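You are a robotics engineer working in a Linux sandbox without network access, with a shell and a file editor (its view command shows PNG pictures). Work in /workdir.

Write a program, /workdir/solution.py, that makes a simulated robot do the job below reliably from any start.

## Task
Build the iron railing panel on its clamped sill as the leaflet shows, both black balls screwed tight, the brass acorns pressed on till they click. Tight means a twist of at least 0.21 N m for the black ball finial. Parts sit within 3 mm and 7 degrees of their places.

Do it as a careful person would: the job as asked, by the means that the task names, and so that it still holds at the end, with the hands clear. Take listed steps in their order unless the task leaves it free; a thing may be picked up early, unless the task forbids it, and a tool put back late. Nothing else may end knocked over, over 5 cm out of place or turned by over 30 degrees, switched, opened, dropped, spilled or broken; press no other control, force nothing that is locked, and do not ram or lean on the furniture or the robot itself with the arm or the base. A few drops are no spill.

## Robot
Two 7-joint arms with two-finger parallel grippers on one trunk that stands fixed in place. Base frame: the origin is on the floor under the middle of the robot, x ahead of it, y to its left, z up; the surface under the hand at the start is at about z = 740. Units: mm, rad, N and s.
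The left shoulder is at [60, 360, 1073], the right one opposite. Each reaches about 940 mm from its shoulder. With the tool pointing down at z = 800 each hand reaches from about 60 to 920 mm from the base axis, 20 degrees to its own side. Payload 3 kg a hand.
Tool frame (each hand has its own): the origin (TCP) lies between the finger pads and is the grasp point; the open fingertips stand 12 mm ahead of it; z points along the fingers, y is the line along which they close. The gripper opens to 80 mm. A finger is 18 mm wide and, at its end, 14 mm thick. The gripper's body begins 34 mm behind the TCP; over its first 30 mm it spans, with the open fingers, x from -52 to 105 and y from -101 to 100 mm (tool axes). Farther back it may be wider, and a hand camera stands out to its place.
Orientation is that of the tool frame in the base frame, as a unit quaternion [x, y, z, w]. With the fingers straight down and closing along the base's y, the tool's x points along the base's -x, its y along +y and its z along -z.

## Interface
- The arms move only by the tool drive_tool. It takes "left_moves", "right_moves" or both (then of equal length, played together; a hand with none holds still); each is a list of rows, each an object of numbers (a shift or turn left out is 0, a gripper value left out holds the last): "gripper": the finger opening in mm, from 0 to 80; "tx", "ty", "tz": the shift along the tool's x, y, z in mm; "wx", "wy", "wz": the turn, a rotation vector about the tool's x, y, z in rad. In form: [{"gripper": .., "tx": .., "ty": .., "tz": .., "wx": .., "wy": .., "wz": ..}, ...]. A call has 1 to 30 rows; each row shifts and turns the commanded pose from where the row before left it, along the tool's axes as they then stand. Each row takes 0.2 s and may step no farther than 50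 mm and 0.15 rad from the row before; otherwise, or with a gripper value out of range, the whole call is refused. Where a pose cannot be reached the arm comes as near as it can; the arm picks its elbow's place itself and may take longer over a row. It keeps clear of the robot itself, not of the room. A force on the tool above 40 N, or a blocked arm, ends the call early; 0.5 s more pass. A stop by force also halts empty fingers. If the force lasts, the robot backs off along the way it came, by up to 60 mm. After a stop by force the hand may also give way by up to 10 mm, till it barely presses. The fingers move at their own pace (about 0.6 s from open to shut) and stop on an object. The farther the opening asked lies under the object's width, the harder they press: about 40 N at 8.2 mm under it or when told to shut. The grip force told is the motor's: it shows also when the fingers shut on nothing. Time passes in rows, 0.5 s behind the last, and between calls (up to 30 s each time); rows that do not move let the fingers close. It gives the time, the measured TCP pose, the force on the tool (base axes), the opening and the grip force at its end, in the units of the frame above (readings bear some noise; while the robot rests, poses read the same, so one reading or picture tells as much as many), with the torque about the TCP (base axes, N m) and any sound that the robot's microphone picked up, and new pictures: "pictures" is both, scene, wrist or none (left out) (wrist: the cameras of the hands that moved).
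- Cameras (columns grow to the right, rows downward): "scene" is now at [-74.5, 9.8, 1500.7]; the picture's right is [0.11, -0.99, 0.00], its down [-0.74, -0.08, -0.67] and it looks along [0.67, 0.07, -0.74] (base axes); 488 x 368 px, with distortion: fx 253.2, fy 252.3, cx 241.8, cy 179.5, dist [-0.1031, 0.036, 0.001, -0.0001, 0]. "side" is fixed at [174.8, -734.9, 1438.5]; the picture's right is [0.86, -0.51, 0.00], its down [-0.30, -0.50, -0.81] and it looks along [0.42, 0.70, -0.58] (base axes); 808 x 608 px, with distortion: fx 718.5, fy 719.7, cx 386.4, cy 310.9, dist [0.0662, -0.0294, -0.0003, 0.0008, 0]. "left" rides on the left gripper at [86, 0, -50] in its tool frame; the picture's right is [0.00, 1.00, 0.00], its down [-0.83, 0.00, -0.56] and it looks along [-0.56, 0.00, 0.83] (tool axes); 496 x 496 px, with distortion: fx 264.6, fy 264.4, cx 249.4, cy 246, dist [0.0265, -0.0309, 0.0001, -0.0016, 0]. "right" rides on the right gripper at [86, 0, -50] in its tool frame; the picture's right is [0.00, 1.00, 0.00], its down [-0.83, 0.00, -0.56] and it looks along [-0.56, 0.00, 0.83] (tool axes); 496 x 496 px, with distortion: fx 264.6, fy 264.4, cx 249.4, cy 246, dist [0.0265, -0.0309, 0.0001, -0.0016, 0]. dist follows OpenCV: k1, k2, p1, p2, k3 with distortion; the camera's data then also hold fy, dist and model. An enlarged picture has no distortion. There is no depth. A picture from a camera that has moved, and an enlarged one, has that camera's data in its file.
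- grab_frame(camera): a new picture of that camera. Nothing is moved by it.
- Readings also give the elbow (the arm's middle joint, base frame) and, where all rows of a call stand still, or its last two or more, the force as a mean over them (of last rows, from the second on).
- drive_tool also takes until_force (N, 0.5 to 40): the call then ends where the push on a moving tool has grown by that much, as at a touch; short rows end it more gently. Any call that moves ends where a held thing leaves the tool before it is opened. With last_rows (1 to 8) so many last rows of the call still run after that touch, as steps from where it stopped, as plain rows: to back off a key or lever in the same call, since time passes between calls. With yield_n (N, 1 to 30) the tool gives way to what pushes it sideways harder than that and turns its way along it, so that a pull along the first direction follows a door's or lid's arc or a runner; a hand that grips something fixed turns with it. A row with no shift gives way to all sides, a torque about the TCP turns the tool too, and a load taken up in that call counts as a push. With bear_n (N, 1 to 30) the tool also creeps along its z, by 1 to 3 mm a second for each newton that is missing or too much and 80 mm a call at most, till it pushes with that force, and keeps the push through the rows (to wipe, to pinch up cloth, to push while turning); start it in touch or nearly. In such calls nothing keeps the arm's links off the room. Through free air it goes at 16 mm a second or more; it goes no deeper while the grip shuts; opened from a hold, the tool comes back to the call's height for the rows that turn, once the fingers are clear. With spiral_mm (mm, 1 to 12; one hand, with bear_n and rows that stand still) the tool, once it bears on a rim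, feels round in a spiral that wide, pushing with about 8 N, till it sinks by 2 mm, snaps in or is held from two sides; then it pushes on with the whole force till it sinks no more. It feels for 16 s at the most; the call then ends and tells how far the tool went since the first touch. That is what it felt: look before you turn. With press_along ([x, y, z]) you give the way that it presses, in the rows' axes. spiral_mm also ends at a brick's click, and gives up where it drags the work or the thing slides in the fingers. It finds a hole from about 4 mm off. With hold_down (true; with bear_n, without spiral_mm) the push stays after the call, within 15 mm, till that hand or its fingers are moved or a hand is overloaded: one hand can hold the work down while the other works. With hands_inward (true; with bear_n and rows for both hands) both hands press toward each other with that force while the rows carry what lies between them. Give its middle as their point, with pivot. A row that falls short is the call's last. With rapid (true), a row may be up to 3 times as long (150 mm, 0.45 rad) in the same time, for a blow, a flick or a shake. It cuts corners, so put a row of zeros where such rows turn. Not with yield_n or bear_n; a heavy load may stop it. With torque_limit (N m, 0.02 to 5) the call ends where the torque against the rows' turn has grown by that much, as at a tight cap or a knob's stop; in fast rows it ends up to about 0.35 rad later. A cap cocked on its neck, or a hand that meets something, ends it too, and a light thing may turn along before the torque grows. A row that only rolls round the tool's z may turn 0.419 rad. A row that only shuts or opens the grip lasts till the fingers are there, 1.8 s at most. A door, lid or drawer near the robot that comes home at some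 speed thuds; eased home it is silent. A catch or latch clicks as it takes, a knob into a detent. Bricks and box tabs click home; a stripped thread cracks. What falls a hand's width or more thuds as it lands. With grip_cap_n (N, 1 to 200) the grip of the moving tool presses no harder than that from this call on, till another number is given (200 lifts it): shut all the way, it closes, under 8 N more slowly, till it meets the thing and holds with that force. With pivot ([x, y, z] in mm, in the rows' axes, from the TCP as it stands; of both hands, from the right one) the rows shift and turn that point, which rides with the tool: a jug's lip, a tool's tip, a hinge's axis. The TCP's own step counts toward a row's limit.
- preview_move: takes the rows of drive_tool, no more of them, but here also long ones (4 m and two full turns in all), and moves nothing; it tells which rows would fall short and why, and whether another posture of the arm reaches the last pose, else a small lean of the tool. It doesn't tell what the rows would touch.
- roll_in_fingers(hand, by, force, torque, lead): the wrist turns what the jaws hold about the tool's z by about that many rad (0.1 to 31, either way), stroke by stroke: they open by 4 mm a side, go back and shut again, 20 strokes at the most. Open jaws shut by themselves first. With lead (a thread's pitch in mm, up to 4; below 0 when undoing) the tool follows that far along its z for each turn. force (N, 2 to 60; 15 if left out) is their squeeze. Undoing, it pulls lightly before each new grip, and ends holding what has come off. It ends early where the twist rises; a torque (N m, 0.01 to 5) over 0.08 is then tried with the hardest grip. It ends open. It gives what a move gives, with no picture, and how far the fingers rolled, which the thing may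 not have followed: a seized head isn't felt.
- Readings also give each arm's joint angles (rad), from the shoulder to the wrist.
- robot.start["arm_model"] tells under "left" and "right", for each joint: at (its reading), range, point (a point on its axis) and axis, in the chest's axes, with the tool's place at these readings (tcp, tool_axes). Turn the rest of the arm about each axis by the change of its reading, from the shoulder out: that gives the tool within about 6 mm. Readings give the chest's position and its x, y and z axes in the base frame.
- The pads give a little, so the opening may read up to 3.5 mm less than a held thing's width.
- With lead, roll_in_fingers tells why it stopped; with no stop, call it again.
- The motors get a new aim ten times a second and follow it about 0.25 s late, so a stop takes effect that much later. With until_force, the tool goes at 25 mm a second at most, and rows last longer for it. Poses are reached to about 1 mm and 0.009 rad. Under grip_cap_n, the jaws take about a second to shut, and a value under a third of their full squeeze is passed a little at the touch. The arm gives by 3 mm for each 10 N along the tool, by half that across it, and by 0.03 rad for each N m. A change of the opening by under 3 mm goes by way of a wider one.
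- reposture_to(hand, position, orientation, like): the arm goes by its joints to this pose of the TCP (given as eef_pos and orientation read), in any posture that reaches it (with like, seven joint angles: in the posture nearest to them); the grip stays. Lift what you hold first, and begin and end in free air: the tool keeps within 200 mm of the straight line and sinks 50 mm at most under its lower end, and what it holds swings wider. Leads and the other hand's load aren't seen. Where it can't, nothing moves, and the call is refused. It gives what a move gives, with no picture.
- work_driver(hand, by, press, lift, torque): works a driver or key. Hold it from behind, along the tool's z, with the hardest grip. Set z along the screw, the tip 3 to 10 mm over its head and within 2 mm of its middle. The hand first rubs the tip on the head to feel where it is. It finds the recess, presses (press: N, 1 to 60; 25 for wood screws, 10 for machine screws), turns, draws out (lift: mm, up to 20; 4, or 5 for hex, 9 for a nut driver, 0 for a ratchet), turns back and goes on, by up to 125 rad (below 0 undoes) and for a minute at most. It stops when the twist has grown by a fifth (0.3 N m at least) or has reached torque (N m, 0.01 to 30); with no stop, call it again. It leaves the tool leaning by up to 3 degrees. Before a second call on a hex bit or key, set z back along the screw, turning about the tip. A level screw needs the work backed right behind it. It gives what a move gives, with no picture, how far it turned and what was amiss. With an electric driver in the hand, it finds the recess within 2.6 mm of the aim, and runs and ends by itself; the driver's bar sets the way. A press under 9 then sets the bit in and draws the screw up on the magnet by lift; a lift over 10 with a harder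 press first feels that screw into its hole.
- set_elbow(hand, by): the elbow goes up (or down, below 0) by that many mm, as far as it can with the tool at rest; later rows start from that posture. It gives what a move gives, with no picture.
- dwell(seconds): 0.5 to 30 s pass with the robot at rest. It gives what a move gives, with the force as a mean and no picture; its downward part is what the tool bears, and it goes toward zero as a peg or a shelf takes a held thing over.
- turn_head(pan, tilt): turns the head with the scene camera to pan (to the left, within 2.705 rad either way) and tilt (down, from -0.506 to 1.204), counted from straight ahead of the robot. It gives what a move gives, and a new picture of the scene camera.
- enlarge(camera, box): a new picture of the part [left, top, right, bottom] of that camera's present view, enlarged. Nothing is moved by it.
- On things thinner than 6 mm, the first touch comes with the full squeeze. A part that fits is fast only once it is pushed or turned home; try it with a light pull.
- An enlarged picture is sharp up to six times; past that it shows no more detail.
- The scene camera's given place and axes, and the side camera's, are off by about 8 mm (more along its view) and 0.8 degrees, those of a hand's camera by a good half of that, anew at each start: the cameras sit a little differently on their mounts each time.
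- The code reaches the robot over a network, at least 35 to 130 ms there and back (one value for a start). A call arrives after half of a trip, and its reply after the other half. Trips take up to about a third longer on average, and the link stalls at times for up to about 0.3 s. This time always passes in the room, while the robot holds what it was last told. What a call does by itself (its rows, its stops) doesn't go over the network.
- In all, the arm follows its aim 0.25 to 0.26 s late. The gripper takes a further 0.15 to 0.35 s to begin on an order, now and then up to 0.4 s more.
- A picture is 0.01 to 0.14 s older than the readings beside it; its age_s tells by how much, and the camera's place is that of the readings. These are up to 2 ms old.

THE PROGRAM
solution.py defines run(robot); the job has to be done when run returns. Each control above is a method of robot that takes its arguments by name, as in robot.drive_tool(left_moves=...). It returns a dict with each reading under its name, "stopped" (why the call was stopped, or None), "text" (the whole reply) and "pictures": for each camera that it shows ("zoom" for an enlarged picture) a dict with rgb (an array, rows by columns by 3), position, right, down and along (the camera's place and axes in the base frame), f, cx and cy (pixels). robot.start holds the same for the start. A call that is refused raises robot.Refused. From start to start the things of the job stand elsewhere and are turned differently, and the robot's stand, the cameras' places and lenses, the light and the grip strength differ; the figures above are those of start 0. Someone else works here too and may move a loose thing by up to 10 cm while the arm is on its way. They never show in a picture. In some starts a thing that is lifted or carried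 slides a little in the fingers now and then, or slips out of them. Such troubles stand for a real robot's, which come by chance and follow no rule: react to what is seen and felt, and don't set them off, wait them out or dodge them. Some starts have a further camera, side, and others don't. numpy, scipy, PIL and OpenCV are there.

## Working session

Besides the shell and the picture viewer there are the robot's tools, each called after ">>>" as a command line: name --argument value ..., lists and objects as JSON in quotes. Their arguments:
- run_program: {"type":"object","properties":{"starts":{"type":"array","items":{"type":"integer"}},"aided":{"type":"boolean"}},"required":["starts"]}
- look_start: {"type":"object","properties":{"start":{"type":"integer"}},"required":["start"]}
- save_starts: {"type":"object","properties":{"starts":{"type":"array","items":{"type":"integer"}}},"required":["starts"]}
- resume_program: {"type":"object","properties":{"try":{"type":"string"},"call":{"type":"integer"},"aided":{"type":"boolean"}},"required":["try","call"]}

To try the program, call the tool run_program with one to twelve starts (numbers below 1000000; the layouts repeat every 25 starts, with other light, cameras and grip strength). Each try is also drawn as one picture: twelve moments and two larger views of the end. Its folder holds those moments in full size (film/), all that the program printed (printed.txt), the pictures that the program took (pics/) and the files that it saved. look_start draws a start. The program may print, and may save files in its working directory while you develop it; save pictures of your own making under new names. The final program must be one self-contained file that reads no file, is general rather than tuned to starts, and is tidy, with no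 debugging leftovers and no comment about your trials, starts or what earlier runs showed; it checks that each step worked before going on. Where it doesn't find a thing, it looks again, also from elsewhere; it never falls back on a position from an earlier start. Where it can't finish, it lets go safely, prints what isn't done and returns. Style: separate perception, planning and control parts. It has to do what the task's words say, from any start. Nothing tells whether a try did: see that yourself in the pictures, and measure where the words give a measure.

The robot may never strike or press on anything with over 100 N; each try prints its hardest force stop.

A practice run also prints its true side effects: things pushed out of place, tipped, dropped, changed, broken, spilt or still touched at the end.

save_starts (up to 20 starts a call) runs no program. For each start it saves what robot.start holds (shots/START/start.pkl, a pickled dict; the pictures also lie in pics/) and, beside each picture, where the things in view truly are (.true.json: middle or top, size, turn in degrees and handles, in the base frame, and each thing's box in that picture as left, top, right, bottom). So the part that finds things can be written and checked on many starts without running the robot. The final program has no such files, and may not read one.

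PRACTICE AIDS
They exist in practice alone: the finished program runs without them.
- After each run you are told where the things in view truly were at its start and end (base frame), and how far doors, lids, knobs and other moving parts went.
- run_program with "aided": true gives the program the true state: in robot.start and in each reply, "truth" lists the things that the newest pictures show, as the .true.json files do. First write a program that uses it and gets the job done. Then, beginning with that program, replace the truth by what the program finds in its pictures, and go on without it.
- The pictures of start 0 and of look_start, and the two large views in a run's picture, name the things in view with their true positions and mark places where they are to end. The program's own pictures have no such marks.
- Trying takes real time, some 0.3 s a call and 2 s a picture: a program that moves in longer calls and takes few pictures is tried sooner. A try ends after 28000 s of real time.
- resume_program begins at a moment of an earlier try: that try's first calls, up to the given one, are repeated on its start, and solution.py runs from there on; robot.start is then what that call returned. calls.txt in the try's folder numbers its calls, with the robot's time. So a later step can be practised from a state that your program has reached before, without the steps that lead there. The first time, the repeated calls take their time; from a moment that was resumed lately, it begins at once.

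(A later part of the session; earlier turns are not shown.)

```bash
cd /workdir; cat src/75_hands* 
```

```text
# ======================================================================
# The job: taking, putting down and fitting a part
# ======================================================================

STUD_SHOWING, PIN_SHOWING = 11.0, 13.0
SNUG, TIGHT, LOOSENING = 0.15, 0.3, 0.7
SHORTEST_RUN, EASING, LAST_TURN = 18.0, 0.9, 1.7


class Hands:
    """The hands' work on one part at a time."""

    def __init__(self, mover, lookout, transfers):
        self.mover, self.lookout, self.transfers = mover, lookout, transfers
        self.arms, self.bench = mover.arms, mover.bench

    def take(self, part, transfer):
        """Grips the part and lifts it into free air."""
        arm, grasp = self.arms[transfer.side], transfer.grasp
        self.mover.go(arm.side, transfer.taking)
        if not self.lookout.still_there(part, arm.side):
            part.views = []
            raise Trouble(f"the {part.shape.name} is no longer where it was")
        part.views = []
        tool = part.frame @ grasp.hold
        height = transfer.taking.tools[0][2, 3] - tool[2, 3]
        arm.set_fingers(min(80.0, grasp.width + 2 * transfer.play))
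        arm.check(arm.glide(shifted(tool, EZ * height)))
        short = arm.lower(tool, 5.0, beyond=0.0, step=5.0)
        if short < 2.5:
            arm.set_fingers(0)
        log('grip', part.shape.name, arm.side, 'short %.1f gap %.1f of %.1f' % (short, arm.gap, grasp.width), arm.force, 'lean %.2f' % lean_of(tool))
        if short >= 2.5 or not -4.0 < arm.gap - grasp.width < (2.5 if grasp.square else 5.0) and (grasp.square or arm.gap < 6):
            arm.set_fingers(min(80.0, grasp.width + 2 * transfer.play))
            arm.rise(height - short)
            part.failed.append(grasp.hold)
            raise Trouble(f"the fingers did not close on the {part.shape.name} as they should")
        arm.part, arm.held_gap, part.state = part, arm.gap, "held"
        arm.grasp = Grasp(self.centred(inverse(part.frame) @ arm.tool, grasp.hold), grasp.width, square=grasp.square)
        arm.note_load()
        part.failed.append(grasp.hold)
        arm.check(arm.rise(height))
        part.failed.pop()

    @staticmethod
    def centred(hold, planned):
        """The hold once the pads have drawn the part into the middle between them and turned it flat."""
        offset = inverse(planned) @ hold
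        return nudged(planned, np.r_[offset[:3, 3] * (1, 0, 1), turn_vector(offset[:3, :3]) * (0, 1, 0)])

    def bring(self, arm, berths):
        """Carries the held part over one of the berths; returns the plan and that berth, or None."""
        landing = self.transfers.landing(arm.side, arm.part, arm.grasp, berths)
        if landing is not None:
            self.mover.go(arm.side, landing[0])
        return landing

    def work_space(self, arm, plan):
        """The boxes that the arm needs on its way down."""
        low = arm.limb.chain.solve(plan.tools[-1], arm.limb.joints)[0][0]
        return self.mover.planner.body(arm.side, np.linspace(arm.limb.joints, low, 3), with_load=False)

    def line_up(self, arm, berths):
        """Brings the held part over a berth and measures it there; returns the plan and the berth."""
        for _ in range(3):
            landing = self.bring(arm, berths)
            if landing is None:
                break
            plan, berth = landing
            before = arm.grasp.hold
            if not self.lookout.measure_held(arm, self.work_space(arm, plan)):
                raise Trouble(f"the {arm.part.shape.name} could not be made out in the fingers")
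            arm.note_load()
            distance, angle = apart(before, arm.grasp.hold)
            if distance < 2.5 and angle < 0.06:
                goal = berth.frame @ arm.grasp.hold
                arm.check(arm.glide(shifted(goal, EZ * (plan.tools[0][2, 3] - plan.tools[1][2, 3]))))
                return landing
        raise Trouble(f"the {arm.part.shape.name} cannot be put in as it is held")

    def let_go(self, arm, plan, frame):
        """Opens the fingers round the part, which is to stay in this pose, and rises into free air."""
        arm.set_fingers(min(80.0, arm.grasp.width + 2 * plan.tag))
        self.hand_over(arm, frame)
        arm.rise_clear(plan)

    @staticmethod
    def hand_over(arm, frame):
        """Notes that the part rests in this pose and no longer on the hand."""
        arm.part.frame, arm.part.state, arm.part.views = frame, "loose", []
        arm.part = None
        arm.note_load()

    def set_down(self, arm, berths):
        """Lays the held part on the table."""
        landing = self.bring(arm, berths)
        if landing is None:
            raise Trouble(f"there is no place to lay the {arm.part.shape.name} down")
        plan, berth = landing
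        short = arm.lower(plan.tools[1], 3.0, beyond=4.0, step=3.0)
        log('set down', arm.part.shape.name, self.bench.local(berth.frame[:3, 3]), 'short %.1f' % short)
        self.let_go(arm, plan, berth.frame)

    def insert(self, arm, berths):
        """Puts the held part's tenon into a hole; returns the berth."""
        for _ in range(3):
            plan, berth = self.line_up(arm, berths)
            goal = berth.frame @ arm.grasp.hold
            short = arm.lower(goal, 8.0, step=3.0)
            log('insert', arm.part.shape.name, self.bench.local(berth.frame[:3, 3]), 'short %.1f' % short, arm.force, 'lean %.2f' % lean_of(goal))
            if short <= 2.5:
                self.let_go(arm, plan, berth.frame)
                return berth
            arm.rise_clear(plan)
        raise Trouble(f"the {arm.part.shape.name} did not go into its hole")

    def lay_rail(self, arm, berths):
        """Lowers the rail over the pins and studs onto the shoulders; returns the berth."""
        for _ in range(3):
            plan, berth = self.line_up(arm, berths)
            goal = berth.frame @ arm.grasp.hold
            log('rail before', arm.force, arm.torque)
            short = arm.lower(goal, 4.0, step=2.0)
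            log('rail short %.1f' % short, arm.force, arm.torque, arm.tool[:3, 3] - goal[:3, 3])
            if short <= 2.5:
                self.let_go(arm, plan, berth.frame)
                return berth
            arm.rise_clear(plan)
        raise Trouble("the rail did not go over the pins")

    def reach_round(self, part, turn=0.0):
        """Brings an open hand down round a finial on the panel, with room to turn it; returns the arm and its plan."""
        grip = self.transfers.top_grip(part, turn)
        if grip is None:
            raise Trouble(f"no hand gets to the {part.shape.name} on the panel")
        arm, plan = self.arms[grip[0]], grip[1]
        self.mover.park(OTHER[arm.side])
        arm.set_fingers(FINIAL_WIDTH + 2 * PLAYS[-1])
        self.mover.go(arm.side, plan)
        if arm.lower(plan.tools[1], 5.0, beyond=0.0, step=5.0) > 2.5:
            arm.rise_clear(plan)
            raise Trouble(f"the fingers did not pass the {part.shape.name}")
        return arm, plan

    def screw_on(self, arm, berths):
        """Sets the ball on its stud and runs it down to just short of snug; returns the berth."""
        ball = arm.part
        for _ in range(3):
            plan, berth = self.line_up(arm, berths)
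            self.mover.park(OTHER[arm.side])
            goal = berth.frame @ arm.grasp.hold
            short = arm.lower(goal, 4.0, step=2.0)
            log('ball short %.1f' % short, arm.force, arm.torque, arm.tool[:3, 3] - goal[:3, 3])
            if short < STUD_SHOWING - 1.0:
                self.hand_over(arm, berth.frame)
                turn = self.run_down(arm, goal)
                if turn < SHORTEST_RUN:
                    arm.roll(-turn - np.pi, LOOSENING)
                    self.run_down(arm, goal)
                self.ease(arm, ball, plan)
                return berth
            arm.rise_clear(plan)
        raise Trouble("the ball did not go onto its stud")

    def screw_afresh(self, ball):
        """Brings a ball that is anywhere on its stud to just short of snug."""
        arm, plan = self.reach_round(ball)
        self.run_down(arm, plan.tools[1])
        self.ease(arm, ball, plan)

    def ease(self, arm, ball, plan):
        """Turns the ball back off the rail and leaves it."""
        arm.roll(-EASING, LOOSENING)
        self.leave_ball(arm, ball, plan)

    @staticmethod
    def leave_ball(arm, ball, plan):
        """Notes that the ball's flats stand as the open fingers do, and rises."""
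        ball.frame = pose(ball.frame[:3, 3], rotation(EZ * heading_of(arm.tool)))
        arm.rise_clear(plan)

    @staticmethod
    def run_down(arm, goal):
        """Rolls the ball down its thread till it is snug; returns the angle."""
        total = 0.0
        for _ in range(6):
            turn, stopped = arm.roll(31.0, SNUG)
            total += turn
            log('  rolled', arm.tool[:3, 3] - goal[:3, 3], stopped, turn, turn_vector(goal[:3, :3].T @ arm.tool[:3, :3]))
            if stopped:
                return total
            spin = turn_vector(goal[:3, :3].T @ arm.tool[:3, :3])[2]
            arm.check(arm.glide(goal @ turned(EZ * spin), 2.0))
            opening = arm.gap
            arm.set_fingers(0)
            there = abs(arm.gap - FINIAL_WIDTH) < 4
            arm.set_fingers(opening)
            if not there:
                raise Trouble("the ball is no longer on its stud")
        raise Trouble("the ball does not run down its thread")

    def square_up(self, post):
        """Pinches the post's flat faces, which turns it square in its hole; tells whether a hand got to it."""
        grip = self.transfers.side_grip(post)
        if grip is None:
            return False
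        arm, plan = self.arms[grip[0]], grip[1]
        opening = POST_WIDTH + 2 * PLAYS[-1]
        arm.set_fingers(opening)
        if not self.mover.try_go(arm.side, plan):
            return False
        reached = arm.glide(plan.tools[1], 5.0, until_force=6.0) is None
        if reached:
            arm.set_fingers(0)
            log('  squared', arm.side, arm.gap, arm.force, arm.torque, 'lean %.2f' % lean_of(arm.tool))
            arm.set_fingers(opening)
        arm.check(arm.glide(plan.tools[0], 12.0))
        return reached

    def tighten(self, ball, post):
        """Screws a ball that is just short of snug tight, with its post square in the hole.

        The post goes round with the ball as far as its tenon lets it, and is clamped once the
        ball is snug. So it is squared first, and pressed down on the sill through the last turn."""
        turn = self.lookout.turn_of(post)
        turn = -TENON_PLAY if turn is None else turn
        if abs(turn) > 0.03 and self.square_up(post):
            ball.frame = ball.frame @ turned(-EZ * turn)
        arm, plan = self.reach_round(ball, LAST_TURN)
        opening = arm.gap
        arm.set_fingers(0)
        tight = abs(arm.gap - FINIAL_WIDTH) < 4 and self.twist_tight(arm)
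        arm.set_fingers(opening)
        self.leave_ball(arm, ball, plan)
        if not tight:
            raise Trouble("the ball did not come tight")

    @staticmethod
    def twist_tight(arm):
        """Turns the gripped ball snug under a push, then on by small steps; tells whether the wrist feels it tight."""
        grip = arm.aim
        idle = np.mean([arm.twist(0.0) for _ in range(3)])
        arm.rise(-4.0, 2.0)
        log('  pushing', arm.force, arm.gap, idle)
        arm.glide(arm.aim @ turned(EZ * (LAST_TURN - 0.4)), turn=0.045, torque_limit=SNUG)
        log('  snug', arm.force, arm.torque, apart(grip, arm.tool))
        arm.rise(grip[2, 3] - arm.aim[2, 3], 2.0)
        twists = [0.0]
        while np.mean(twists[-3:]) < TIGHT and len(twists) < 30:
            twists.append(arm.twist(0.02) - idle)
        log('  twists', arm.force, np.array(twists))
        return np.mean(twists[-3:]) >= TIGHT

    def press_on(self, arm, berths):
        """Presses the acorn onto its pin till it clicks; returns the berth."""
        for _ in range(3):
            plan, berth = self.line_up(arm, berths)
            goal = berth.frame @ arm.grasp.hold
            arm.rig.sounds.clear()
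            short = arm.lower(goal, 6.0, step=2.0)
            log('acorn short %.1f' % short, arm.force, arm.torque, arm.tool[:3, 3] - goal[:3, 3], arm.rig.sounds)
            if short < PIN_SHOWING - 4 and self.clicks(arm, goal):
                self.let_go(arm, plan, berth.frame)
                return berth
            arm.rise_clear(plan)
        raise Trouble("the acorn did not click onto its pin")

    def press_home(self, acorn):
        """Presses down an acorn that stands on its pin."""
        arm, plan = self.reach_round(acorn)
        opening = arm.gap
        arm.rig.sounds.clear()
        arm.set_fingers(0)
        home = abs(arm.gap - FINIAL_WIDTH) < 4 and self.clicks(arm, plan.tools[1])
        arm.set_fingers(opening)
        arm.rise_clear(plan)
        if not home:
            raise Trouble("the acorn did not click onto its pin")

    def clicks(self, arm, goal):
        """Presses the acorn in the fingers down; tells whether it was heard to click, or else holds."""
        short = arm.lower(goal, 20.0, beyond=10.0, step=1.0)
        log('  pressed short %.1f' % short, arm.force, arm.rig.sounds)
        return any("snap" in sound or "click" in sound for sound in arm.rig.sounds) or self.holds_fast(arm, goal)

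    @staticmethod
    def holds_fast(arm, goal):
        """Whether the held part stays in its seat under a light pull."""
        arm.glide(goal, 2.0)
        fast = arm.glide(shifted(goal, EZ * 6), 1.0, until_force=4.0) is not None
        if fast:
            arm.lower(goal, 10.0, step=1.0)
        return fast
```

```bash
cd /workdir; cat src/80_job*; cat dev/dbg.py dev/e6.py dev/res.py dev/build.sh dev/t23.py dev/ed.py
```

```text
# ======================================================================
# The job: the leaflet's steps
# ======================================================================

@dataclass(eq=False)
class Seat:
    """A part's place in the panel, and the part once it is there."""
    shape: Shape
    frame: np.ndarray
    part: Thing = None

    def berths(self):
        turns = np.arange(0, 2 * np.pi - 1e-3, self.shape.period or np.pi / 8)
        frames = [self.frame @ turned(EZ * turn) for turn in turns]
        if self.shape is RAIL:
            frames += [frame @ turned(EY * np.pi) for frame in frames]
        return [Berth("seat", frame, seat=self) for frame in frames]


class Job:
    """Builds the panel step by step."""

    def __init__(self, robot):
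        self.rig = Rig(robot)
        self.arms = self.rig.arms
        self.mover = Mover(self.rig)
        self.eyes = Eyes(self.rig, self.mover)
        self.lookout = Lookout(self.mover, self.eyes)
        self.bench = self.transfers = self.hands = None
        self.seats = []
        self.setbacks = self.fumbles = 0

    def set_up(self, bench):
        self.bench = bench
        self.transfers = Transfers(self.mover.planner, bench)
        self.hands = Hands(self.mover, self.lookout, self.transfers)
        self.seats = [Seat(shape, bench.frame @ place) for shape, place in PANEL]

    def begin(self):
        self.set_up(Setup(self.mover, self.eyes, self.lookout).run())

    def open_berths(self, shape):
        return [berth for seat in self.seats if seat.shape is shape and seat.part is None for berth in seat.berths()]

    def onward(self, part, frame=None):
        """The transfer that can take the part to its seat once the steps before its own are done, or None."""
        first = min(k for k, seat in enumerate(self.seats) if seat.shape is part.shape)
        due = [seat for seat in self.seats[:first] if seat.part is None]
        gone = [thing for thing in self.bench.things if thing.state == "loose" and any(seat.shape is thing.shape for seat in due)]
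        return self.transfers.find(part, self.open_berths(part.shape), frame,
                                   ahead=[Thing(seat.shape, seat.frame) for seat in due], skip=gone)

    def resting_berths(self, part, spots, usual):
        shape = part.shape
        rests = shape.rests[:1] if usual else shape.rests
        flips = [np.eye(4)] + ([turned(EZ * np.pi)] if shape is SCROLL else [turned(EY * np.pi)] if shape is RAIL else [])
        if shape in UPRIGHTS:
            flips = [turned(EZ * k * np.pi / 2) for k in range(4)]
        if shape in FINIALS:
            flips = [turned(EZ * k * np.pi / 4) for k in range(8)]
        return [Berth("table", spot.frame @ rest @ flip, spot.cost + 1.5 * angle_between(rest[2, :3], shape.rests[0][2, :3]))
                for spot in spots for rest in rests for flip in flips]

    def block_berths(self, part):
        """Places to stand the part up on the block: in a socket, or on its top if it has no tenon."""
        if part.shape is RAIL:
            return []
        kind, spots, turns = ("table", BLOCK_TOPS, 8) if part.shape in FINIALS else ("socket", BLOCK_SOCKETS, 4)
        return [Berth(kind, block.frame @ pose(spot, rotation(EZ * 2 * np.pi * k / turns)), 1.0)
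                for block in self.bench.of(BLOCK, "fixed") for spot in spots for k in range(turns)
                if part.shape.boxes.placed(block.frame @ pose(spot)).gaps(self.bench.thing_boxes([part, block])).min() > 8]

    def way_round(self, part):
        """A transfer to a place from which the part can go to its seat, or else to an easier place."""
        fallback = None
        for spots in self.transfers.table_berths(part) if part.shape not in UPRIGHTS else ():
            berths = self.resting_berths(part, spots, usual=True)
            for _ in range(3):
                transfer = self.transfers.find(part, berths)
                if transfer is None:
                    break
                if self.onward(part, transfer.berth.frame):
                    return transfer
                fallback = fallback or transfer
                berths = [berth for berth in berths if angle_between(berth.frame[:3, 2], transfer.berth.frame[:3, 2]) > 0.8]
        transfer = self.transfers.find(part, self.block_berths(part)) or fallback
        for spots in self.transfers.table_berths(part) if transfer is None else ():
            transfer = transfer or self.transfers.find(part, self.resting_berths(part, spots, usual=False))
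        return transfer

    def carry_out(self, part, transfer):
        log('transfer', part.shape.name, self.bench.local(part.middle), '->', transfer.berth.kind, self.bench.local(transfer.berth.frame[:3, 3]), transfer.side, 'width', transfer.grasp.width, 'cost %.2f' % transfer.cost, 'leans %.2f %.2f' % (lean_of(part.frame @ transfer.grasp.hold), lean_of(transfer.berth.frame @ transfer.grasp.hold)))
        self.hands.take(part, transfer)
        arm = self.arms[transfer.side]
        if transfer.berth.kind == "table":
            self.hands.set_down(arm, [transfer.berth])
        elif transfer.berth.kind == "socket":
            self.hands.insert(arm, self.block_berths(part))
        else:
            work = {"rail": self.hands.lay_rail, "ball": self.hands.screw_on, "acorn": self.hands.press_on}
            berth = work.get(part.shape.name, self.hands.insert)(arm, self.open_berths(part.shape))
            self.finish(part, berth, arm.side)

    def finish(self, part, berth, side=None):
        """Tightens a ball, and checks that the part sits as it should."""
        if part.shape is BALL:
            post = min(self.bench.of(POST, "fitted"), key=lambda post: np.linalg.norm(post.middle - part.middle))
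            self.hands.tighten(part, post)
            if self.setbacks < 4 and abs(self.lookout.turn_of(post) or 0.0) > 0.085:
                raise Trouble("the post has turned in its hole")
            side = None
        if not self.lookout.seated(part, side):
            raise Trouble(f"the {part.shape.name} does not sit in its place")
        berth.seat.part, part.state = part, "fitted"

    def berth_under(self, part):
        """The open berth that the part already sits in, or that a finial stands on, or None."""
        for berth in self.open_berths(part.shape):
            frame = part.frame
            if part.shape in FINIALS:
                frame = shifted(frame, -EZ * np.clip(frame[2, 3] - berth.frame[2, 3], 0, PIN_SHOWING - 3))
            if in_place(part.shape, frame, berth.frame) and (part.shape in FINIALS or apart(frame, berth.frame)[1] < 0.1):
                return berth
        return None

    def take_up(self, part, berth):
        """Goes on with a part that is found on its berth."""
        part.frame, part.views = berth.frame, []
        if part.shape is BALL:
            self.hands.screw_afresh(part)
        elif part.shape is ACORN:
            self.hands.press_home(part)
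        self.finish(part, berth)

    def measured(self, part):
        if not part.views and not self.lookout.inspect(part):
            self.lookout.survey(part.middle)
            return False
        return True

    def advance(self, shape):
        """Brings one part of this shape one move nearer to its seat."""
        parts = self.bench.of(shape, "loose")
        if not parts:
            self.lookout.survey()
            raise Trouble(f"a {shape.name} was not found")
        for plan in (self.onward, self.way_round):
            for part in sorted(parts, key=self.distance_to_panel):
                if not self.measured(part):
                    return
                berth = self.berth_under(part)
                if berth is not None:
                    self.take_up(part, berth)
                    return
                transfer = plan(part)
                if transfer is not None:
                    self.carry_out(part, transfer)
                    return
        for part in parts:
            part.views = []
        raise Trouble(f"no {shape.name} can be taken hold of")

    def distance_to_panel(self, part):
        return part.boxes().gaps(Boxes.spanning([(-8, 8, -140, 140, 0, 100)]).placed(self.bench.frame), 600.0).min()

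    def hemmed_in(self, part):
        """Whether the panel, as it grows, would keep the hands from the part."""
        return self.distance_to_panel(part) < 60 if part.shape is SCROLL else self.onward(part) is None

    def make_room(self, shapes):
        """Moves one of the parts that would be hemmed in; tells whether there may be more to do."""
        for part in [part for shape in shapes for part in self.bench.of(shape, "loose")]:
            if self.hemmed_in(part):
                if not self.measured(part):
                    return True
                transfer = self.way_round(part) if self.hemmed_in(part) else None
                if transfer is not None:
                    self.carry_out(part, transfer)
                    self.measured(part)
                    return True
        return False

    def put_away(self, arm):
        """Lays down whatever the hand still holds, and looks for the part if it has dropped."""
        part = arm.part
        part.frame = arm.tool @ inverse(arm.grasp.hold)
        self.fumbles += 1
        if arm.gap < 4:
            arm.part, part.state = None, "missing"
            arm.note_load()
            self.mover.back_off(arm.side)
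            self.lookout.survey(part.middle)
            return
        self.mover.back_off(arm.side)
        sockets = self.block_berths(part)
        if part.shape in UPRIGHTS and self.fumbles < 3 and self.transfers.landing(arm.side, part, arm.grasp, sockets):
            self.hands.insert(arm, sockets)
            return
        spots = self.transfers.table_berths(part, 12)
        hanging = [part.shape.lying(tool_down(0) @ arm.grasp.hold[:3, :3].T, raised) for raised in (0, 4, 8)]
        places = [self.resting_berths(part, each, usual) for usual in (True, False) for each in spots]
        places += [[Berth("table", spot.frame @ rest) for spot in each] for rest in hanging for each in spots]
        self.hands.set_down(arm, next((berths for berths in places
                                       if self.transfers.landing(arm.side, part, arm.grasp, berths)), []))

    def attempt(self, step, *arguments):
        """Takes a step with both hands empty and in free air; whatever goes wrong in it is told and counted."""
        try:
            for arm in self.arms.values():
                if arm.part is not None:
                    self.put_away(arm)
                    return True
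                self.mover.back_off(arm.side)
            self.fumbles = 0
            return step(*arguments)
        except Exception as trouble:
            log('TROUBLE', trouble, _n[0], '' if isinstance(trouble, Trouble) else traceback.format_exc())
            print(f"Setback: {trouble}.")
            self.setbacks += 1
            return True
        finally:
            checkpoint(self)

    def persist(self, step, *arguments, tries=3):
        """Attempts a step till it tells of nothing more to do."""
        for _ in range(tries):
            if not self.attempt(step, *arguments):
                return

    def take_step(self, shape):
        """Fits all parts of this shape; tells whether that worked."""
        blocked = {"scroll": (SCROLL, RAIL, BALL, ACORN), "bar": (RAIL, BALL, ACORN)}.get(shape.name, ())
        self.setbacks = 0
        for _ in range(12):
            if not self.open_berths(shape) or self.setbacks > 5 or not self.attempt(self.make_room, blocked):
                break
        self.setbacks = 0
        for _ in range(40):
            if self.open_berths(shape) and self.setbacks <= 10:
                self.attempt(self.advance, shape)
        return not self.open_berths(shape)

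    def review(self):
        """Looks the panel over, and opens the seats whose parts are no longer in place."""
        doubted = self.lookout.doubted([seat.part for seat in self.seats if seat.part is not None])
        for seat in self.seats:
            if seat.part in doubted and not self.lookout.seated(seat.part):
                seat.part.state, seat.part = "loose", None

    def build(self):
        """Takes the leaflet's steps in their order, with a review before the rail closes the panel and at the end."""
        self.persist(self.begin)
        order = [shape for shape, _, _ in STEPS]
        for shapes in (order[:3], order) if self.seats else ():
            for _ in range(3):
                if not all(self.take_step(shape) for shape in shapes):
                    return
                self.persist(self.review)
                if not any(self.open_berths(shape) for shape in shapes):
                    break
            else:
                return

    def withdraw(self):
        for side in SIDES:
            self.mover.park(side)

    def leave(self):
        """Lays down what is still held, takes the hands clear and tells how far the job got."""
        self.persist(self.withdraw, tries=6)
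        if not self.seats:
            print("Not done: the bench could not be measured, so nothing was built.")
        elif all(seat.part is not None for seat in self.seats):
            print("The panel is built.")
        else:
            names = [seat.shape.name for seat in self.seats if seat.part is None]
            print("Not done: " + ", ".join(f"{names.count(name)} x {name}" for name in dict.fromkeys(names)) + " not fitted.")


def run(robot):
    job = Job(robot)
    job.build()
    job.leave()

# ---- development logging ----
import builtins, pickle, time
_f = open('out.txt', 'w')
_t0 = time.time()
def log(*a):
    np.set_printoptions(precision=2, suppress=True, linewidth=170)
    builtins.print(*a, file=_f, flush=True)
_call = Rig.call
_cf = open('trace.txt', 'w')
_n = [0]
def _traced(self, control, **k):
    t = time.time(); _n[0] += 1
    try:
        r = _call(self, control, **k)
    except Exception as e:
        builtins.print(_n[0], control, 'REFUSED', e, file=_cf, flush=True); raise
    h = k.get('hand') or ('left' if 'left_moves' in k else 'right' if 'right_moves' in k else None)
    s = {a: (len(b) if a.endswith('moves') and len(b) > 1 else ([{x: round(y, 3) for x, y in b[0].items() if abs(y) > 1e-4 or x == 'gripper'}] if a.endswith('moves') else b)) for a, b in k.items() if a not in ('like', 'orientation', 'position')}
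    extra = [l for l in r['text'].split('\n') if not l.startswith(('left_', 'right_', 'time_s', 'chest', 'head', 'left joints', 'right joints', 'taken', 'truth'))]
    if h: extra += [r.get(h + x) for x in ('_eef_pos', '_wrist_force', '_finger_gap', '_finger_force')]
    builtins.print(_n[0], '%.0f/%.1f' % (time.time() - _t0, time.time() - t), r.get('time_s'), control, s, extra, file=_cf, flush=True)
    return r
Rig.call = _traced
_shots = []
_view_of = Eyes.view_of
def _keep(self, name, picture, frame):
    v = _view_of(self, name, picture, frame)
    b = self.mover.bench
    pk = lambda B: (B.centre, B.axes, B.half, B.radius)
    d = dict(n=len(_shots), call=_n[0], name=name, picture=picture, frame=frame, white=np.median(self.whites[name], axis=0), last_white=self.whites[name][-1],
             robot=[pk(x) for x in v.robot], tools={s: a.tool for s, a in self.arms.items()}, gaps={s: a.gap for s, a in self.arms.items()},
             joints={s: a.limb.joints for s, a in self.arms.items()},
             things=b and [(t.shape.name, t.frame, t.state) for t in b.things], truth=self.rig.readings.get('truth'))
    d['picture'] = {k: (cv2.imencode('.png', x)[1] if k == 'rgb' else x) for k, x in picture.items()}
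    v.n = len(_shots); _shots.append(1)
    with open('shots.pkl', 'ab') as f: pickle.dump(d, f)
    return v
Eyes.view_of = _keep
import base64, traceback
_SHAPES={s.name:s for s in (SCROLL,BAR,POST,RAIL,BALL,ACORN,LEAFLET,RACK,BLOCK,BATTEN,SILL)}
_START={}
def checkpoint(job):
    b=job.bench
    if b is None: return
    lens={k:{x:(np.zeros(y.shape[:2]+(3,),'uint8').shape if x=='rgb' else y) for x,y in p.items()} for k,p in job.rig.robot.start['pictures'].items()}
    d=dict(things=[(t.shape.name,t.frame,t.state) for t in b.things],mounts=job.eyes.mounts,offsets=job.eyes.offsets,whites=job.eyes.whites,call=_n[0],
      seats=[b.things.index(s.part) if s.part else None for s in job.seats],lens=lens,arm_model=job.rig.robot.start['arm_model'],
      arms={s:(a.aim,a.part and b.things.index(a.part),a.part and (a.grasp.hold,a.grasp.width,a.grasp.square),a.held_gap) for s,a in job.arms.items()})
    with open('states.pkl','ab') as f: pickle.dump(d,f)
    log('-- call',_n[0],'t',job.rig.readings['time_s'],'real %.0f'%(time.time()-_t0),'cpu %.0f'%time.process_time())
class _Proxy:
    def __init__(s,r,start): s._r=r;s.start=start
    def __getattr__(s,k): return getattr(s._r,k)
def resumed(robot,blob):
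    d=pickle.loads(base64.b64decode(blob))
    st=dict(robot.start);st['arm_model']=d['arm_model']
    st['pictures']={k:{x:(np.zeros(y,'uint8') if x=='rgb' else y) for x,y in p.items()} for k,p in d['lens'].items()}
    job=Job(_Proxy(robot,st));_n[0]=d['call']
    b=Bench(d['things'][0][1]);b.things+=[Thing(_SHAPES[n],f,s) for n,f,s in d['things'][1:]]
    job.mover.bench=b;job.mover.unseen=Boxes.spanning([]);job.eyes.level=b.level
    job.eyes.mounts,job.eyes.offsets,job.eyes.whites=d['mounts'],d['offsets'],d['whites']
    job.set_up(b)
    for s,k in zip(job.seats,d['seats']): s.part=None if k is None else b.things[k]
    for s,(aim,k,g,gap) in d['arms'].items():
        a=job.arms[s];a.aim=aim;a.held_gap=gap
        if k: a.part=b.things[k];a.grasp=Grasp(g[0],g[1],square=g[2]);a.note_load()
    return job
_run=run
def run(robot):
    try: _run(robot)
    except Exception: log(traceback.format_exc())
    log('time',time.time()-_t0,time.process_time())
# usage: res.py RUN START CALL [body-file]  -> solution.py that resumes from that checkpoint
import sys,pickle,base64,subprocess
run,st,call=map(int,sys.argv[1:4])
with open('/workdir/runs/%03d_start%d/states.pkl'%(run,st),'rb') as f:
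    while True:
        d=pickle.load(f)
        if d['call']==call: break
body=open('/workdir/dev/'+sys.argv[4]).read() if len(sys.argv)>4 else 'def body(job):\n    job.build()\n'
open('/workdir/dev/_res.py','w').write('BLOB=%r\n'%base64.b64encode(pickle.dumps(d))+body+'''
def run(robot):
    try: body(resumed(robot,BLOB))
    except Exception: log(traceback.format_exc())
    log('time',time.time()-_t0,time.process_time())
''')
subprocess.run(['/workdir/dev/build.sh','_res.py'])
#!/bin/bash
# usage: build.sh [extra dev files]  -> solution.py (development build)
cd /workdir
{ for f in src/[0-9]*.py; do cat $f; printf '\n\n'; done; cat dev/dbg.py; for f in "$@"; do cat dev/$f; done; } > solution.py
python3 -m py_compile solution.py && rm -rf __pycache__
from off import *
from t6 import Fake
def state_job(run,st,call):
    with open(rundir((run,st))+'/states.pkl','rb') as f:
        while True:
            d=pickle.load(f)
            if d['call']==call: break
    S=[s for s in shots((run,st)) if s['call']<=call][-1]
    r=Fake();r.start=tr.start(st%25);r.start['arm_model']=d['arm_model'];job=Job(r)
    b=job.mover.bench=bench_of(d['things']);job.mover.unseen=Boxes.spanning([]);job.set_up(b)
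    for s,k in zip(job.seats,d['seats']): s.part=None if k is None else b.things[k]
    for side,a in job.arms.items():
        a.limb.joints=S['joints'][side];a.limb.tool=S['tools'][side]
        aim,k,g,gap=d['arms'][side]
        if k: a.part=b.things[k];a.grasp=Grasp(g[0],g[1],square=g[2]);a.note_load();a.part.frame=a.limb.tool@inverse(g[0])
    return job
if __name__=='__main__':
    job=state_job(13,18,533);b=job.bench;arm=job.arms['left'];p=arm.part
    for t in b.things: print(t.shape.name,t.state,b.local(t.middle).round(),end='; ')
    for spots in job.transfers.table_berths(p,10):
        bs=job.resting_berths(p,spots,True)
        L=job.transfers.landings(p.shape,[(0.,arm.grasp)],bs,b.obstacles([p]))
        print(b.local(spots[0].frame[:3,3]),heading_of(spots[0].frame),spots[0].cost,len(L),job.transfers.landing('left',p,arm.grasp,bs) is not None)
def sub(path,*pairs):
    path='/workdir/src/'+path
    s=open(path).read()
    for a,b in pairs:
        assert a in s,(path,a)
        s=s.replace(a,b)
    open(path,'w').write(s)
def cut(path,a,b,new):
    path='/workdir/src/'+path
    s=open(path).read();i=s.index(a);j=s.index(b,i) if b else len(s)
    open(path,'w').write(s[:i]+new+s[j:])
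```

```bash
cd /workdir; cat src/50_control* src/55_mover* src/36_bench*
```

```text
# ======================================================================
# Control
# ======================================================================

class Rig:
    """The robot and its newest readings."""

    def __init__(self, robot):
        self.robot = robot
        self.readings = dict(robot.start)
        self.sounds = []
        chest = np.array(robot.start["chest axes"], float)
        chest = pose(robot.start["chest position"], axes_from(chest[2], chest[1]))
        self.arms = {side: Arm(self, side, Chain(robot.start["arm_model"][side], chest)) for side in SIDES}

    def call(self, control, **arguments):
        try:
            reply = getattr(self.robot, control)(**arguments)
        except self.robot.Refused as refusal:
            raise Balked(f"the robot refused {control}: {refusal}") from refusal
        self.readings.update(reply)
        self.sounds += [line for line in reply["text"].splitlines() if line.startswith("heard")]
        for arm in self.arms.values():
            arm.refresh()
        return reply


class Arm:
    """Moves one hand and keeps track of its commanded pose."""

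    def __init__(self, rig, side, chain):
        self.rig, self.side = rig, side
        self.limb = Limb(chain, np.array(self.reading("joint angles")), self.tool)
        self.aim = self.seen_at = self.tool
        self.moved = False
        self.part = None
        self.grasp = None
        self.held_gap = 0.0

    def reading(self, name):
        return self.rig.readings[f"{self.side}_{name}"]

    def refresh(self):
        self.limb.joints = np.array(self.reading("joint angles"))
        self.limb.tool, self.limb.opening = self.tool, self.gap

    @property
    def tool(self):
        return pose(self.reading("eef_pos"), Rotation.from_quat(self.reading("orientation")).as_matrix())

    @property
    def gap(self):
        return float(self.reading("finger_gap"))

    @property
    def force(self):
        return np.array(self.reading("wrist_force"), float)

    @property
    def torque(self):
        return np.array(self.reading("wrist_torque"), float)

    def drive(self, rows, **options):
        self.moved = True
        return self.rig.call("drive_tool", **{f"{self.side}_moves": rows}, **options)

    def glide(self, goal, step=30.0, turn=0.1, **options):
        """Goes straight to the goal in rows of `step` mm; returns why it was stopped, or None."""
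        line = sampled_line([self.aim, goal], step, turn)
        for first in range(0, len(line) - 1, 30):
            piece = line[first:first + 31]
            rows = []
            for a, b in zip(piece, piece[1:]):
                change = inverse(a) @ b
                values = np.r_[change[:3, 3], turn_vector(change[:3, :3])]
                rows.append(dict(zip(("tx", "ty", "tz", "wx", "wy", "wz"), map(float, values))))
            self.aim = piece[-1]
            reply = self.drive(rows, **options)
            if reply["stopped"]:
                self.aim = self.tool
                return reply["stopped"]
        return None

    def settle(self):
        """Lets the last move die away."""
        if self.moved:
            self.rig.call("dwell", seconds=0.5)
            for arm in self.rig.arms.values():
                arm.moved = False

    def check(self, stopped):
        """Raises if the held part has slipped, or if a free move was stopped."""
        if self.part is not None and abs(self.gap - self.held_gap) > 4:
            self.held_gap = self.gap
            raise Trouble(f"the {self.part.shape.name} has slipped in the {self.side} hand")
        if stopped:
            raise Trouble(f"the {self.side} arm was stopped: {stopped}")

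    def swing(self, joints, tool=None):
        """Goes by the joints to a posture, in halves where the robot will not do it at once."""
        chain = self.limb.chain
        goal = chain.tools(joints)[0] if tool is None else tool
        start = self.limb.joints
        if np.abs(joints - start).max() <= 1.6:
            try:
                reply = self.rig.call("reposture_to", hand=self.side, position=goal[:3, 3].tolist(),
                                      orientation=Rotation.from_matrix(goal[:3, :3]).as_quat().tolist(),
                                      like=[float(q) for q in joints])
            except Balked:
                if np.abs(joints - start).max() < 0.25:
                    raise
            else:
                self.moved = True
                self.aim = self.tool if reply["stopped"] else goal
                return reply["stopped"]
        return self.swing((start + joints) / 2) or self.swing(joints, tool)

    def set_fingers(self, opening, **options):
        return self.drive([{"gripper": float(opening)}], **options)

    def open_wide(self):
        if self.gap < 70:
            self.set_fingers(80)

    def note_load(self):
        """Tells the planner what hangs in the hand."""
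        self.limb.load = (Boxes.spanning([]) if self.part is None
                          else self.part.shape.boxes.placed(inverse(self.grasp.hold)))

    def lower(self, goal, force, beyond=3.0, step=4.0):
        """Goes down through the goal till it touches; returns how far over the goal it ended."""
        self.glide(shifted(goal, -EZ * beyond), step, until_force=force)
        self.check(None)
        return self.tool[2, 3] - goal[2, 3]

    def rise(self, height, step=12.0, **options):
        return self.glide(shifted(self.aim, EZ * height), step, **options)

    def rise_clear(self, plan):
        """Goes back up to the height at which the plan began."""
        self.check(self.rise(plan.tools[0][2, 3] - self.aim[2, 3]))

    def roll(self, by, torque):
        """Turns what stands between the fingers along its thread; returns how far, and why that ended early."""
        reply = self.rig.call("roll_in_fingers", hand=self.side, by=by, force=20.0, torque=torque,
                              lead=float(np.sign(by)) * THREAD_PITCH)
        self.aim, self.moved = self.tool, True
        return abs(float(reply["fingers rolled"])), reply["stopped"]

    def twist(self, angle):
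        """Turns about the tool's z; returns the torque with which it then turns what it holds."""
        self.glide(self.aim @ turned(EZ * angle))
        return float(-self.torque @ self.tool[:3, 2])
ARMS_APART = 38.0
NEAR_PARKING = ((330, 345, 1130), (390, 345, 1130), (330, 290, 1130))
FAR_PARKING = ((230, 560, 1160), (230, 480, 1160), (230, 400, 1200))


class Mover:
    """Plans and makes the arms' free moves among the things on the bench."""

    def __init__(self, rig):
        self.rig, self.arms = rig, rig.arms
        self.planner = Planner({side: arm.limb for side, arm in rig.arms.items()})
        self.bench = None
        self.unseen = Boxes.spanning([(300, 1500, -1500, 1500, 0, 1000), ROBOT_PLATE, HEAD_POLE])

    def surroundings(self, skip=()):
        return Boxes.joined([self.unseen] + ([self.bench.obstacles(skip)] if self.bench else []))

    def obstacles(self, side, skip=()):
        return Boxes.joined([self.surroundings(skip), self.planner.body(OTHER[side]).grown(8)])

    def crowded(self, side, plan):
        """Whether the other arm stands where the plan takes this one."""
        ahead = [plan.joints]
        for tool in plan.tools[1:]:
            ahead.append(self.arms[side].limb.chain.solve(tool, ahead[-1])[0][0])
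        return self.planner.room(side, np.array(ahead), self.planner.body(OTHER[side])).min() < ARMS_APART

    def try_go(self, side, plan):
        """Travels to the plan's first pose if there is a way, with the other arm sent aside where need be."""
        if not self.crowded(side, plan) and self.travel(side, plan, 0):
            return True
        for spots in (NEAR_PARKING, FAR_PARKING):
            self.park(OTHER[side], spots)
            if not self.crowded(side, plan) and self.travel(side, plan):
                return True
        return False

    def go(self, side, plan):
        if not self.try_go(side, plan):
            raise Trouble(f"no free way for the {side} arm")

    def travel(self, side, plan, patience=300):
        """Goes to the plan's first pose if there is a free way; a held part stays over the table if it can."""
        arm, obstacles, route = self.arms[side], self.obstacles(side), None
        if arm.part is not None:
            route = self.planner.route(side, plan.joints, obstacles, min(patience, 60), self.bench.inside)
        if arm.part is None or patience:
            route = route or self.planner.route(side, plan.joints, obstacles, patience)
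        try:
            for joints in route or ():
                arm.check(arm.swing(joints, plan.tools[0] if joints is route[-1] else None))
        except Balked:
            return False
        return route is not None

    def back_off(self, side):
        """Rises till the hand and its load are in free air, if they are not."""
        arm = self.arms[side]
        obstacles = self.obstacles(side)
        tools = np.array([shifted(arm.tool, EZ * height) for height in range(0, 200, 10)])
        free = self.planner.hand_room(side, tools, obstacles, Boxes.joined([arm.limb.hand(), finger_boxes(80)])) > TRAVEL_ROOM
        if free.any() and not free[0]:
            arm.check(arm.rise(10.0 * free.argmax(), until_force=20.0))

    def park(self, side, spots=NEAR_PARKING):
        """Sends the arm to wait at one of the spots on its own side; tells whether it got there."""
        arm, outward = self.arms[side], 1 if side == "left" else -1
        places = np.array(spots, float) * (1, outward, 1)
        if arm.part is not None:
            places = [self.bench.point(-110, outward * aside, 340) for aside in (330, 250)]
        if min(np.linalg.norm(arm.tool[:3, 3] - place) for place in places) < 20:
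            return True
        options = [(abs(heading) + rank, [pose(place, tool_down(heading))], None)
                   for rank, place in enumerate(places) for heading in (0, 0.8, -0.8)]
        plan = self.planner.choose(side, options, self.obstacles(side))
        return plan is not None and self.travel(side, plan)
# ======================================================================
# Perception: what lies where on the bench
# ======================================================================

class Bench:
    """The bench, placed by the sill, with the things known on it."""

    def __init__(self, sill):
        self.sill = Thing(SILL, sill, "fixed")
        self.things = [self.sill]
        self.mistakes = []

    @property
    def frame(self):
        return self.sill.frame

    @property
    def level(self):
        return self.frame[2, 3]

    def point(self, x, y, z=0.0):
        return apply(self.frame, (x, y, z))

    def local(self, points):
        return apply(inverse(self.frame), points)

    def inside(self, points):
        """How far points lie within the table's edges."""
        x, y = np.moveaxis(self.local(points)[..., :2], -1, 0)
        return np.minimum(np.minimum(x - BENCH_TOP[0], BENCH_TOP[1] - x), np.minimum(y - BENCH_TOP[2], BENCH_TOP[3] - y))

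    def present(self, skip=()):
        return [t for t in self.things if t.state not in ("missing", "held") and t not in skip]

    def of(self, shape, state):
        return [t for t in self.things if t.shape is shape and t.state == state]

    def table_boxes(self):
        return Boxes.spanning([(*BENCH_TOP, -60, 0)]).placed(self.frame)

    def room_boxes(self):
        return Boxes.joined([Boxes.spanning(FENCES).placed(self.frame), Boxes.spanning([ROBOT_PLATE, HEAD_POLE])])

    def thing_boxes(self, skip=()):
        return Boxes.joined(t.boxes() for t in self.present(skip))

    def obstacles(self, skip=()):
        return Boxes.joined([self.table_boxes(), self.room_boxes(), self.thing_boxes(skip)])

    def ground(self, point, shape):
        """The point under this one that a thing of this shape would rest on."""
        tops = Boxes.joined(t.boxes() for t in self.things if t.shape in (RACK, BLOCK) and shape in KIT + UPRIGHTS)
        drop = ray_hits(np.r_[point[:2], self.level + 100], -EZ[None], tops)[0]
        return np.r_[point[:2], self.level + max(0.0, 100 - drop) + (6.0 if shape is RAIL else 0.0)]

    def sight(self, view, colour, point, reach, skip=(), on_table=False):
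        """The view with all masked that hides a thing at `point` or could be mistaken for it."""
        others = self.present(skip)
        alike = [t for t in others if t.shape.colour == colour or (colour == "walnut" and t.shape.colour == "iron")]
        solid, dark = view.robot
        front = view.distances(Boxes.joined([solid] + [t.boxes() for t in others if t not in alike and t is not self.sill]))
        grid = np.stack(np.meshgrid(np.linspace(0, view.width - 1, 40), np.linspace(0, view.height - 1, 40)), axis=-1)
        rays = view.rays(grid)
        sink = np.maximum(-rays[:, 2], 1e-3)

        def spread(values):
            return sample(values.reshape(40, 40).astype(np.float32), np.stack(np.meshgrid(
                np.linspace(0, 39, view.width), np.linspace(0, 39, view.height)), axis=-1))

        limit = np.maximum(view.eye[2] - point[2], 0) / sink if view.eye[2] > point[2] + 30 else np.full(len(rays), 1e4)
        blocked = front < spread(np.minimum(limit, np.linalg.norm(point - view.eye) + reach / 2))
        if colour == "iron":
            blocked |= view.distances(dark) < 1e5
        if on_table:
            blocked |= spread(self.inside(view.eye + rays * ((view.eye[2] - self.level) / sink)[:, None])) < 3
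        canvas = np.zeros(blocked.shape, np.uint8)
        for thing in alike:
            view.paint(canvas, thing.shape.pieces + thing.shape.rough, thing.frame)
        grow = 2 * int(np.clip(0.9 * view.scale(point), 1, 3)) + 1
        screens = Boxes.joined(t.boxes() for t in others if t.shape in (SILL, RACK, BLOCK, RAIL))
        return Sight(view, view.valid & ~blocked & (cv2.dilate(canvas, np.ones((grow, grow), np.uint8)) == 0), screens)

    def sights_of(self, thing, views):
        return [self.sight(view, thing.shape.colour, thing.middle, thing.shape.reach, [thing])
                for view in views if view.shows(thing.points).mean() > 0.1]

    def candidates(self, shape, views, centre, half, rests, headings=None):
        """For each way of resting the best (score, pose) of the shape within `half` mm of `centre`."""
        pixel = 2.5 if shape is RAIL else float(np.clip(shape.reach / 32, 1.0, 4.0))
        ground = self.ground(centre, shape)
        spot = ground + EZ * apply(rests[0], shape.middle)[2]
        near = [view for view in views if view.shows(spot, -0.5 * half * view.scale(spot)) and view.eye[2] > spot[2] + 60]
        tall = shape is LEAFLET
        flats = [self.sight(view.flattened(spot, half + shape.reach * (1.5 if tall else 1), pixel), shape.colour, spot,
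                            shape.reach, on_table=not tall) for view in near]
        flats = sorted(flats, key=lambda flat: -flat.open.sum() * (flat.view.eye[2] - spot[2]) ** 2
                       / np.linalg.norm(flat.view.eye - spot) ** 3)[:3]
        if sum((flat.evidence(shape.colour) > 0).sum() for flat in flats) * pixel ** 2 < 100:
            return []
        found = []
        for rest in rests:
            period = shape.period if abs(rest[2, 2]) > 0.99 else 2 * np.pi
            turns = np.arange(0, period + 1e-6, np.clip(3.5 * pixel / shape.reach, 0.03, 0.4))
            poses = [pose(ground, rotation(EZ * heading)) @ rest
                     for heading in (turns if headings is None else headings)]
            found.append(match_templates(shape, poses, flats, pixel, half))
        return sorted(found, key=lambda entry: -entry[0])

    def refine(self, thing, views, shift=4.0, turn=0.15, free=False):
        """A fit of the thing's pose; unless it is let `free`, one that stands stays upright and the rail keeps its roll."""
        if thing.shape is RAIL and not free:
            freedom = without_spin(freedom_of(shift, turn), RAIL, thing.frame)
        elif thing.frame[2, 2] > 0.99999 and not free:
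            freedom = freedom_of((shift, shift, 0), (0, 0, 0 if thing.shape in (BAR, POST, ACORN) else turn))
        elif thing.shape is ACORN:
            freedom = without_spin(freedom_of(shift, turn), ACORN, thing.frame)
        else:
            freedom = freedom_of(shift, turn)
        return fit_outline(thing.shape, thing.frame, self.sights_of(thing, views), freedom, shift)

    def find_fixture(self, shape, views, centre, half, swing):
        """The fit of a fixed thing within `half` mm of a point and `swing` rad of the sill's heading."""
        headings = heading_of(self.frame) + np.arange(-swing, swing + 0.01, 0.05)
        for _ in range(2):
            found = self.candidates(shape, views, centre, half, shape.rests, headings)
            if not found:
                return Fit(pose(centre), 0.0, 0.0)
            centre, half = found[0][1][:3, 3], half / 3
        return self.refine(Thing(shape, found[0][1]), views, shape.reach / 15 + 2, 0.02 + swing / 5)

    def polish(self, thing, views):
        """The best fit from the thing's pose and from poses rolled, raised or lowered from it."""
        best = self.refine(thing, views, free=thing.shape is RAIL)
        if thing.shape in (RAIL, SCROLL) and best.match < 0.9:
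            long_axis = thing.frame[:3, 1 if thing.shape is RAIL else 2]
            sights = self.sights_of(thing, views)
            for roll, rise in ((0, 6), (0, -4), (0.45, 3), (-0.45, 3), (0.9, 5), (-0.9, 5), (1.57, 6)):
                start = shifted(turned_about(thing.frame, thing.middle, roll * long_axis), EZ * rise)
                fit = fit_outline(thing.shape, start, sights, freedom_of(4.0, 0.15), 4.0)
                if fit.match > best.match + 0.01 and fit.seen > 0.6 * best.seen:
                    best = fit
        if thing.shape is RAIL:
            level = pose(best.frame[:3, 3], axes_from(np.cross(np.cross(best.frame[:3, 1], EZ), best.frame[:3, 1]),
                                                      best.frame[:3, 1]))
            fit = fit_outline(RAIL, level, self.sights_of(thing, views),
                              without_spin(freedom_of(4.0, 0.05), RAIL, level), 4.0)
            best = fit if fit.match > best.match - 0.08 else best
        return Fit(self.rested(thing.shape, best.frame), best.seen, best.match)

    def rested(self, shape, frame):
        """The pose laid flat where it nearly is so on the table or the battens, and never sunk into the table."""
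        middle, heights = apply(frame, shape.middle), apply(frame, shape.points)[:, 2]
        axis = frame[:3, np.abs(frame[2, :3]).argmax()]
        flat = turned_about(frame, middle, np.cross(axis * np.sign(axis[2]), EZ))
        for base in (self.level, self.level + BATTEN.points[:, 2].max()):
            flat = shifted(flat, EZ * (base - apply(flat, shape.points)[:, 2].min()))
            if np.abs(apply(flat, shape.points)[:, 2] - heights).max() < 2.2:
                return flat
        return shifted(frame, EZ * max(0.0, self.level - heights.min()))

    def stains(self, colour, views, skip=()):
        """The spots of this colour on the table that no known thing explains, the largest first."""
        pixel = 3.0
        centre = self.point(np.mean(BENCH_TOP[:2]), 0, 12)
        flats = [self.sight(view.flattened(centre, (380, 630), pixel), colour, centre, 3000, skip, True) for view in views]
        share = sum(flat.evidence(colour) for flat in flats) / np.maximum(sum(flat.open.astype(int) for flat in flats), 1)
        solid = cv2.morphologyEx((share > 0.05).astype(np.uint8), cv2.MORPH_OPEN, np.ones((2, 2), np.uint8))
        heat = cv2.GaussianBlur(solid.astype(np.float32), (0, 0), 14 / pixel)
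        spots = []
        while heat.max() > 0.1 and len(spots) < 30:
            row, column = np.unravel_index(heat.argmax(), heat.shape)
            spots.append(centre + pixel * np.array([column - heat.shape[1] // 2, heat.shape[0] // 2 - row, 0]))
            cv2.circle(heat, (int(column), int(row)), int(45 / pixel), 0.0, -1)
        return spots

    def search(self, shape, views, spot, half, rests):
        """The best fit of the shape lying near the spot; the usual way of resting is favoured."""
        best, lead = Fit(np.eye(4), 0.0, 0.0), 0.0
        for score, frame in self.candidates(shape, views, spot, half, rests)[:3]:
            if score > 0.05:
                fit = self.refine(Thing(shape, frame), views, 5.0, 0.2, free=shape is RAIL)
                merit = fit.match + (0.12 if frame[2, 2] > 0.99999 else 0.0)
                if fit.seen > 0.12 and merit > lead and self.can_lie(shape, fit.frame):
                    best, lead = fit, merit
        return best

    def can_lie(self, shape, frame):
        """Whether the pose is neither sunk into the bench nor shared with another part."""
        core = Boxes.spanning([(0,) * 6]).placed(pose(apply(frame, shape.middle)))
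        parts = Boxes.joined(thing.boxes() for thing in self.present() if thing.state != "fixed")
        return core.gaps(self.obstacles()).min() > -1 and shape.boxes.placed(frame).gaps(parts).min() > -7

    def perches(self, shape):
        """The poses in which such a part may stand off the table: in a socket, or on the panel."""
        if shape is RAIL or shape in FINIALS:
            return [shifted(self.frame @ place, EZ * lift) for other, place in PANEL if other is shape
                    for lift in range(0, 25 if shape is RAIL else 13, 4)]
        return [thing.frame @ pose(socket, rotation(EZ * turn)) for thing in self.things
                for socket in SOCKETS.get(thing.shape.name, ()) for turn in np.arange(0, shape.period, np.pi / 2)]

    def vacant(self, shape, frame):
        """Whether no known part has its foot where this one would have it."""
        return all(apart(thing.frame, frame)[0] > 14 for thing in self.present()
                   if thing.state != "fixed" and (thing.shape is RAIL) == (shape is RAIL))

    def mistaken(self, shape, frame, within):
        """Whether such a part has been looked for in vain at this place."""
        middle = apply(frame, shape.middle)
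        return any(other is shape and np.linalg.norm(place - middle) < within for other, place in self.mistakes)

    def locate_perched(self, part, views):
        """Looks for a missing part on the perches near the place where it was last."""
        shape, fits = part.shape, []
        for frame in self.perches(shape):
            if apart(frame, part.frame)[0] < 200 and self.vacant(shape, frame) and not self.mistaken(shape, frame, 3.0):
                fits.append(self.refine(Thing(shape, frame), views, 2.0, 0.02))
                log('  perch', shape.name, self.local(frame[:3, 3]), '%.2f %.2f' % (fits[-1].seen, fits[-1].match))
        fits = [fit for fit in fits if fit.good(0.65, 0.15)]
        if fits:
            part.frame, part.state, part.views = max(fits, key=lambda fit: fit.match).frame, "loose", []

    def locate(self, views):
        """Looks for the missing parts in the views."""
        for part in self.things:
            if part.state == "missing":
                self.locate_perched(part, views)
        for shape, usual in ((RAIL, True), (BALL, True), (ACORN, True), (SCROLL, True), (POST, True), (BAR, True),
                             (SCROLL, False), (BALL, False), (ACORN, False)):
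            wanted, fits = self.of(shape, "missing"), []
            for spot in self.stains(shape.colour, views) if wanted else ():
                if any(np.linalg.norm(apply(fit.frame, shape.middle) - spot) < shape.reach for fit in fits):
                    continue
                fit = self.search(shape, views, spot, max(25.0, 0.85 * shape.reach), shape.rests[:1 if usual else None])
                if fit.good(0.5) and not self.mistaken(shape, fit.frame, 8.0):
                    fits.append(fit)
                if sum(fit.match > 0.8 for fit in fits) >= len(wanted):
                    break
            for fit in sorted(fits, key=lambda fit: -fit.match):
                log('  found?', shape.name, self.local(apply(fit.frame, shape.middle)), '%.2f %.2f' % (fit.seen, fit.match))
                if wanted and self.can_lie(shape, fit.frame):
                    part = wanted.pop()
                    part.frame, part.state, part.views = fit.frame, "loose", []
                    part.frame = self.polish(part, views).frame
```

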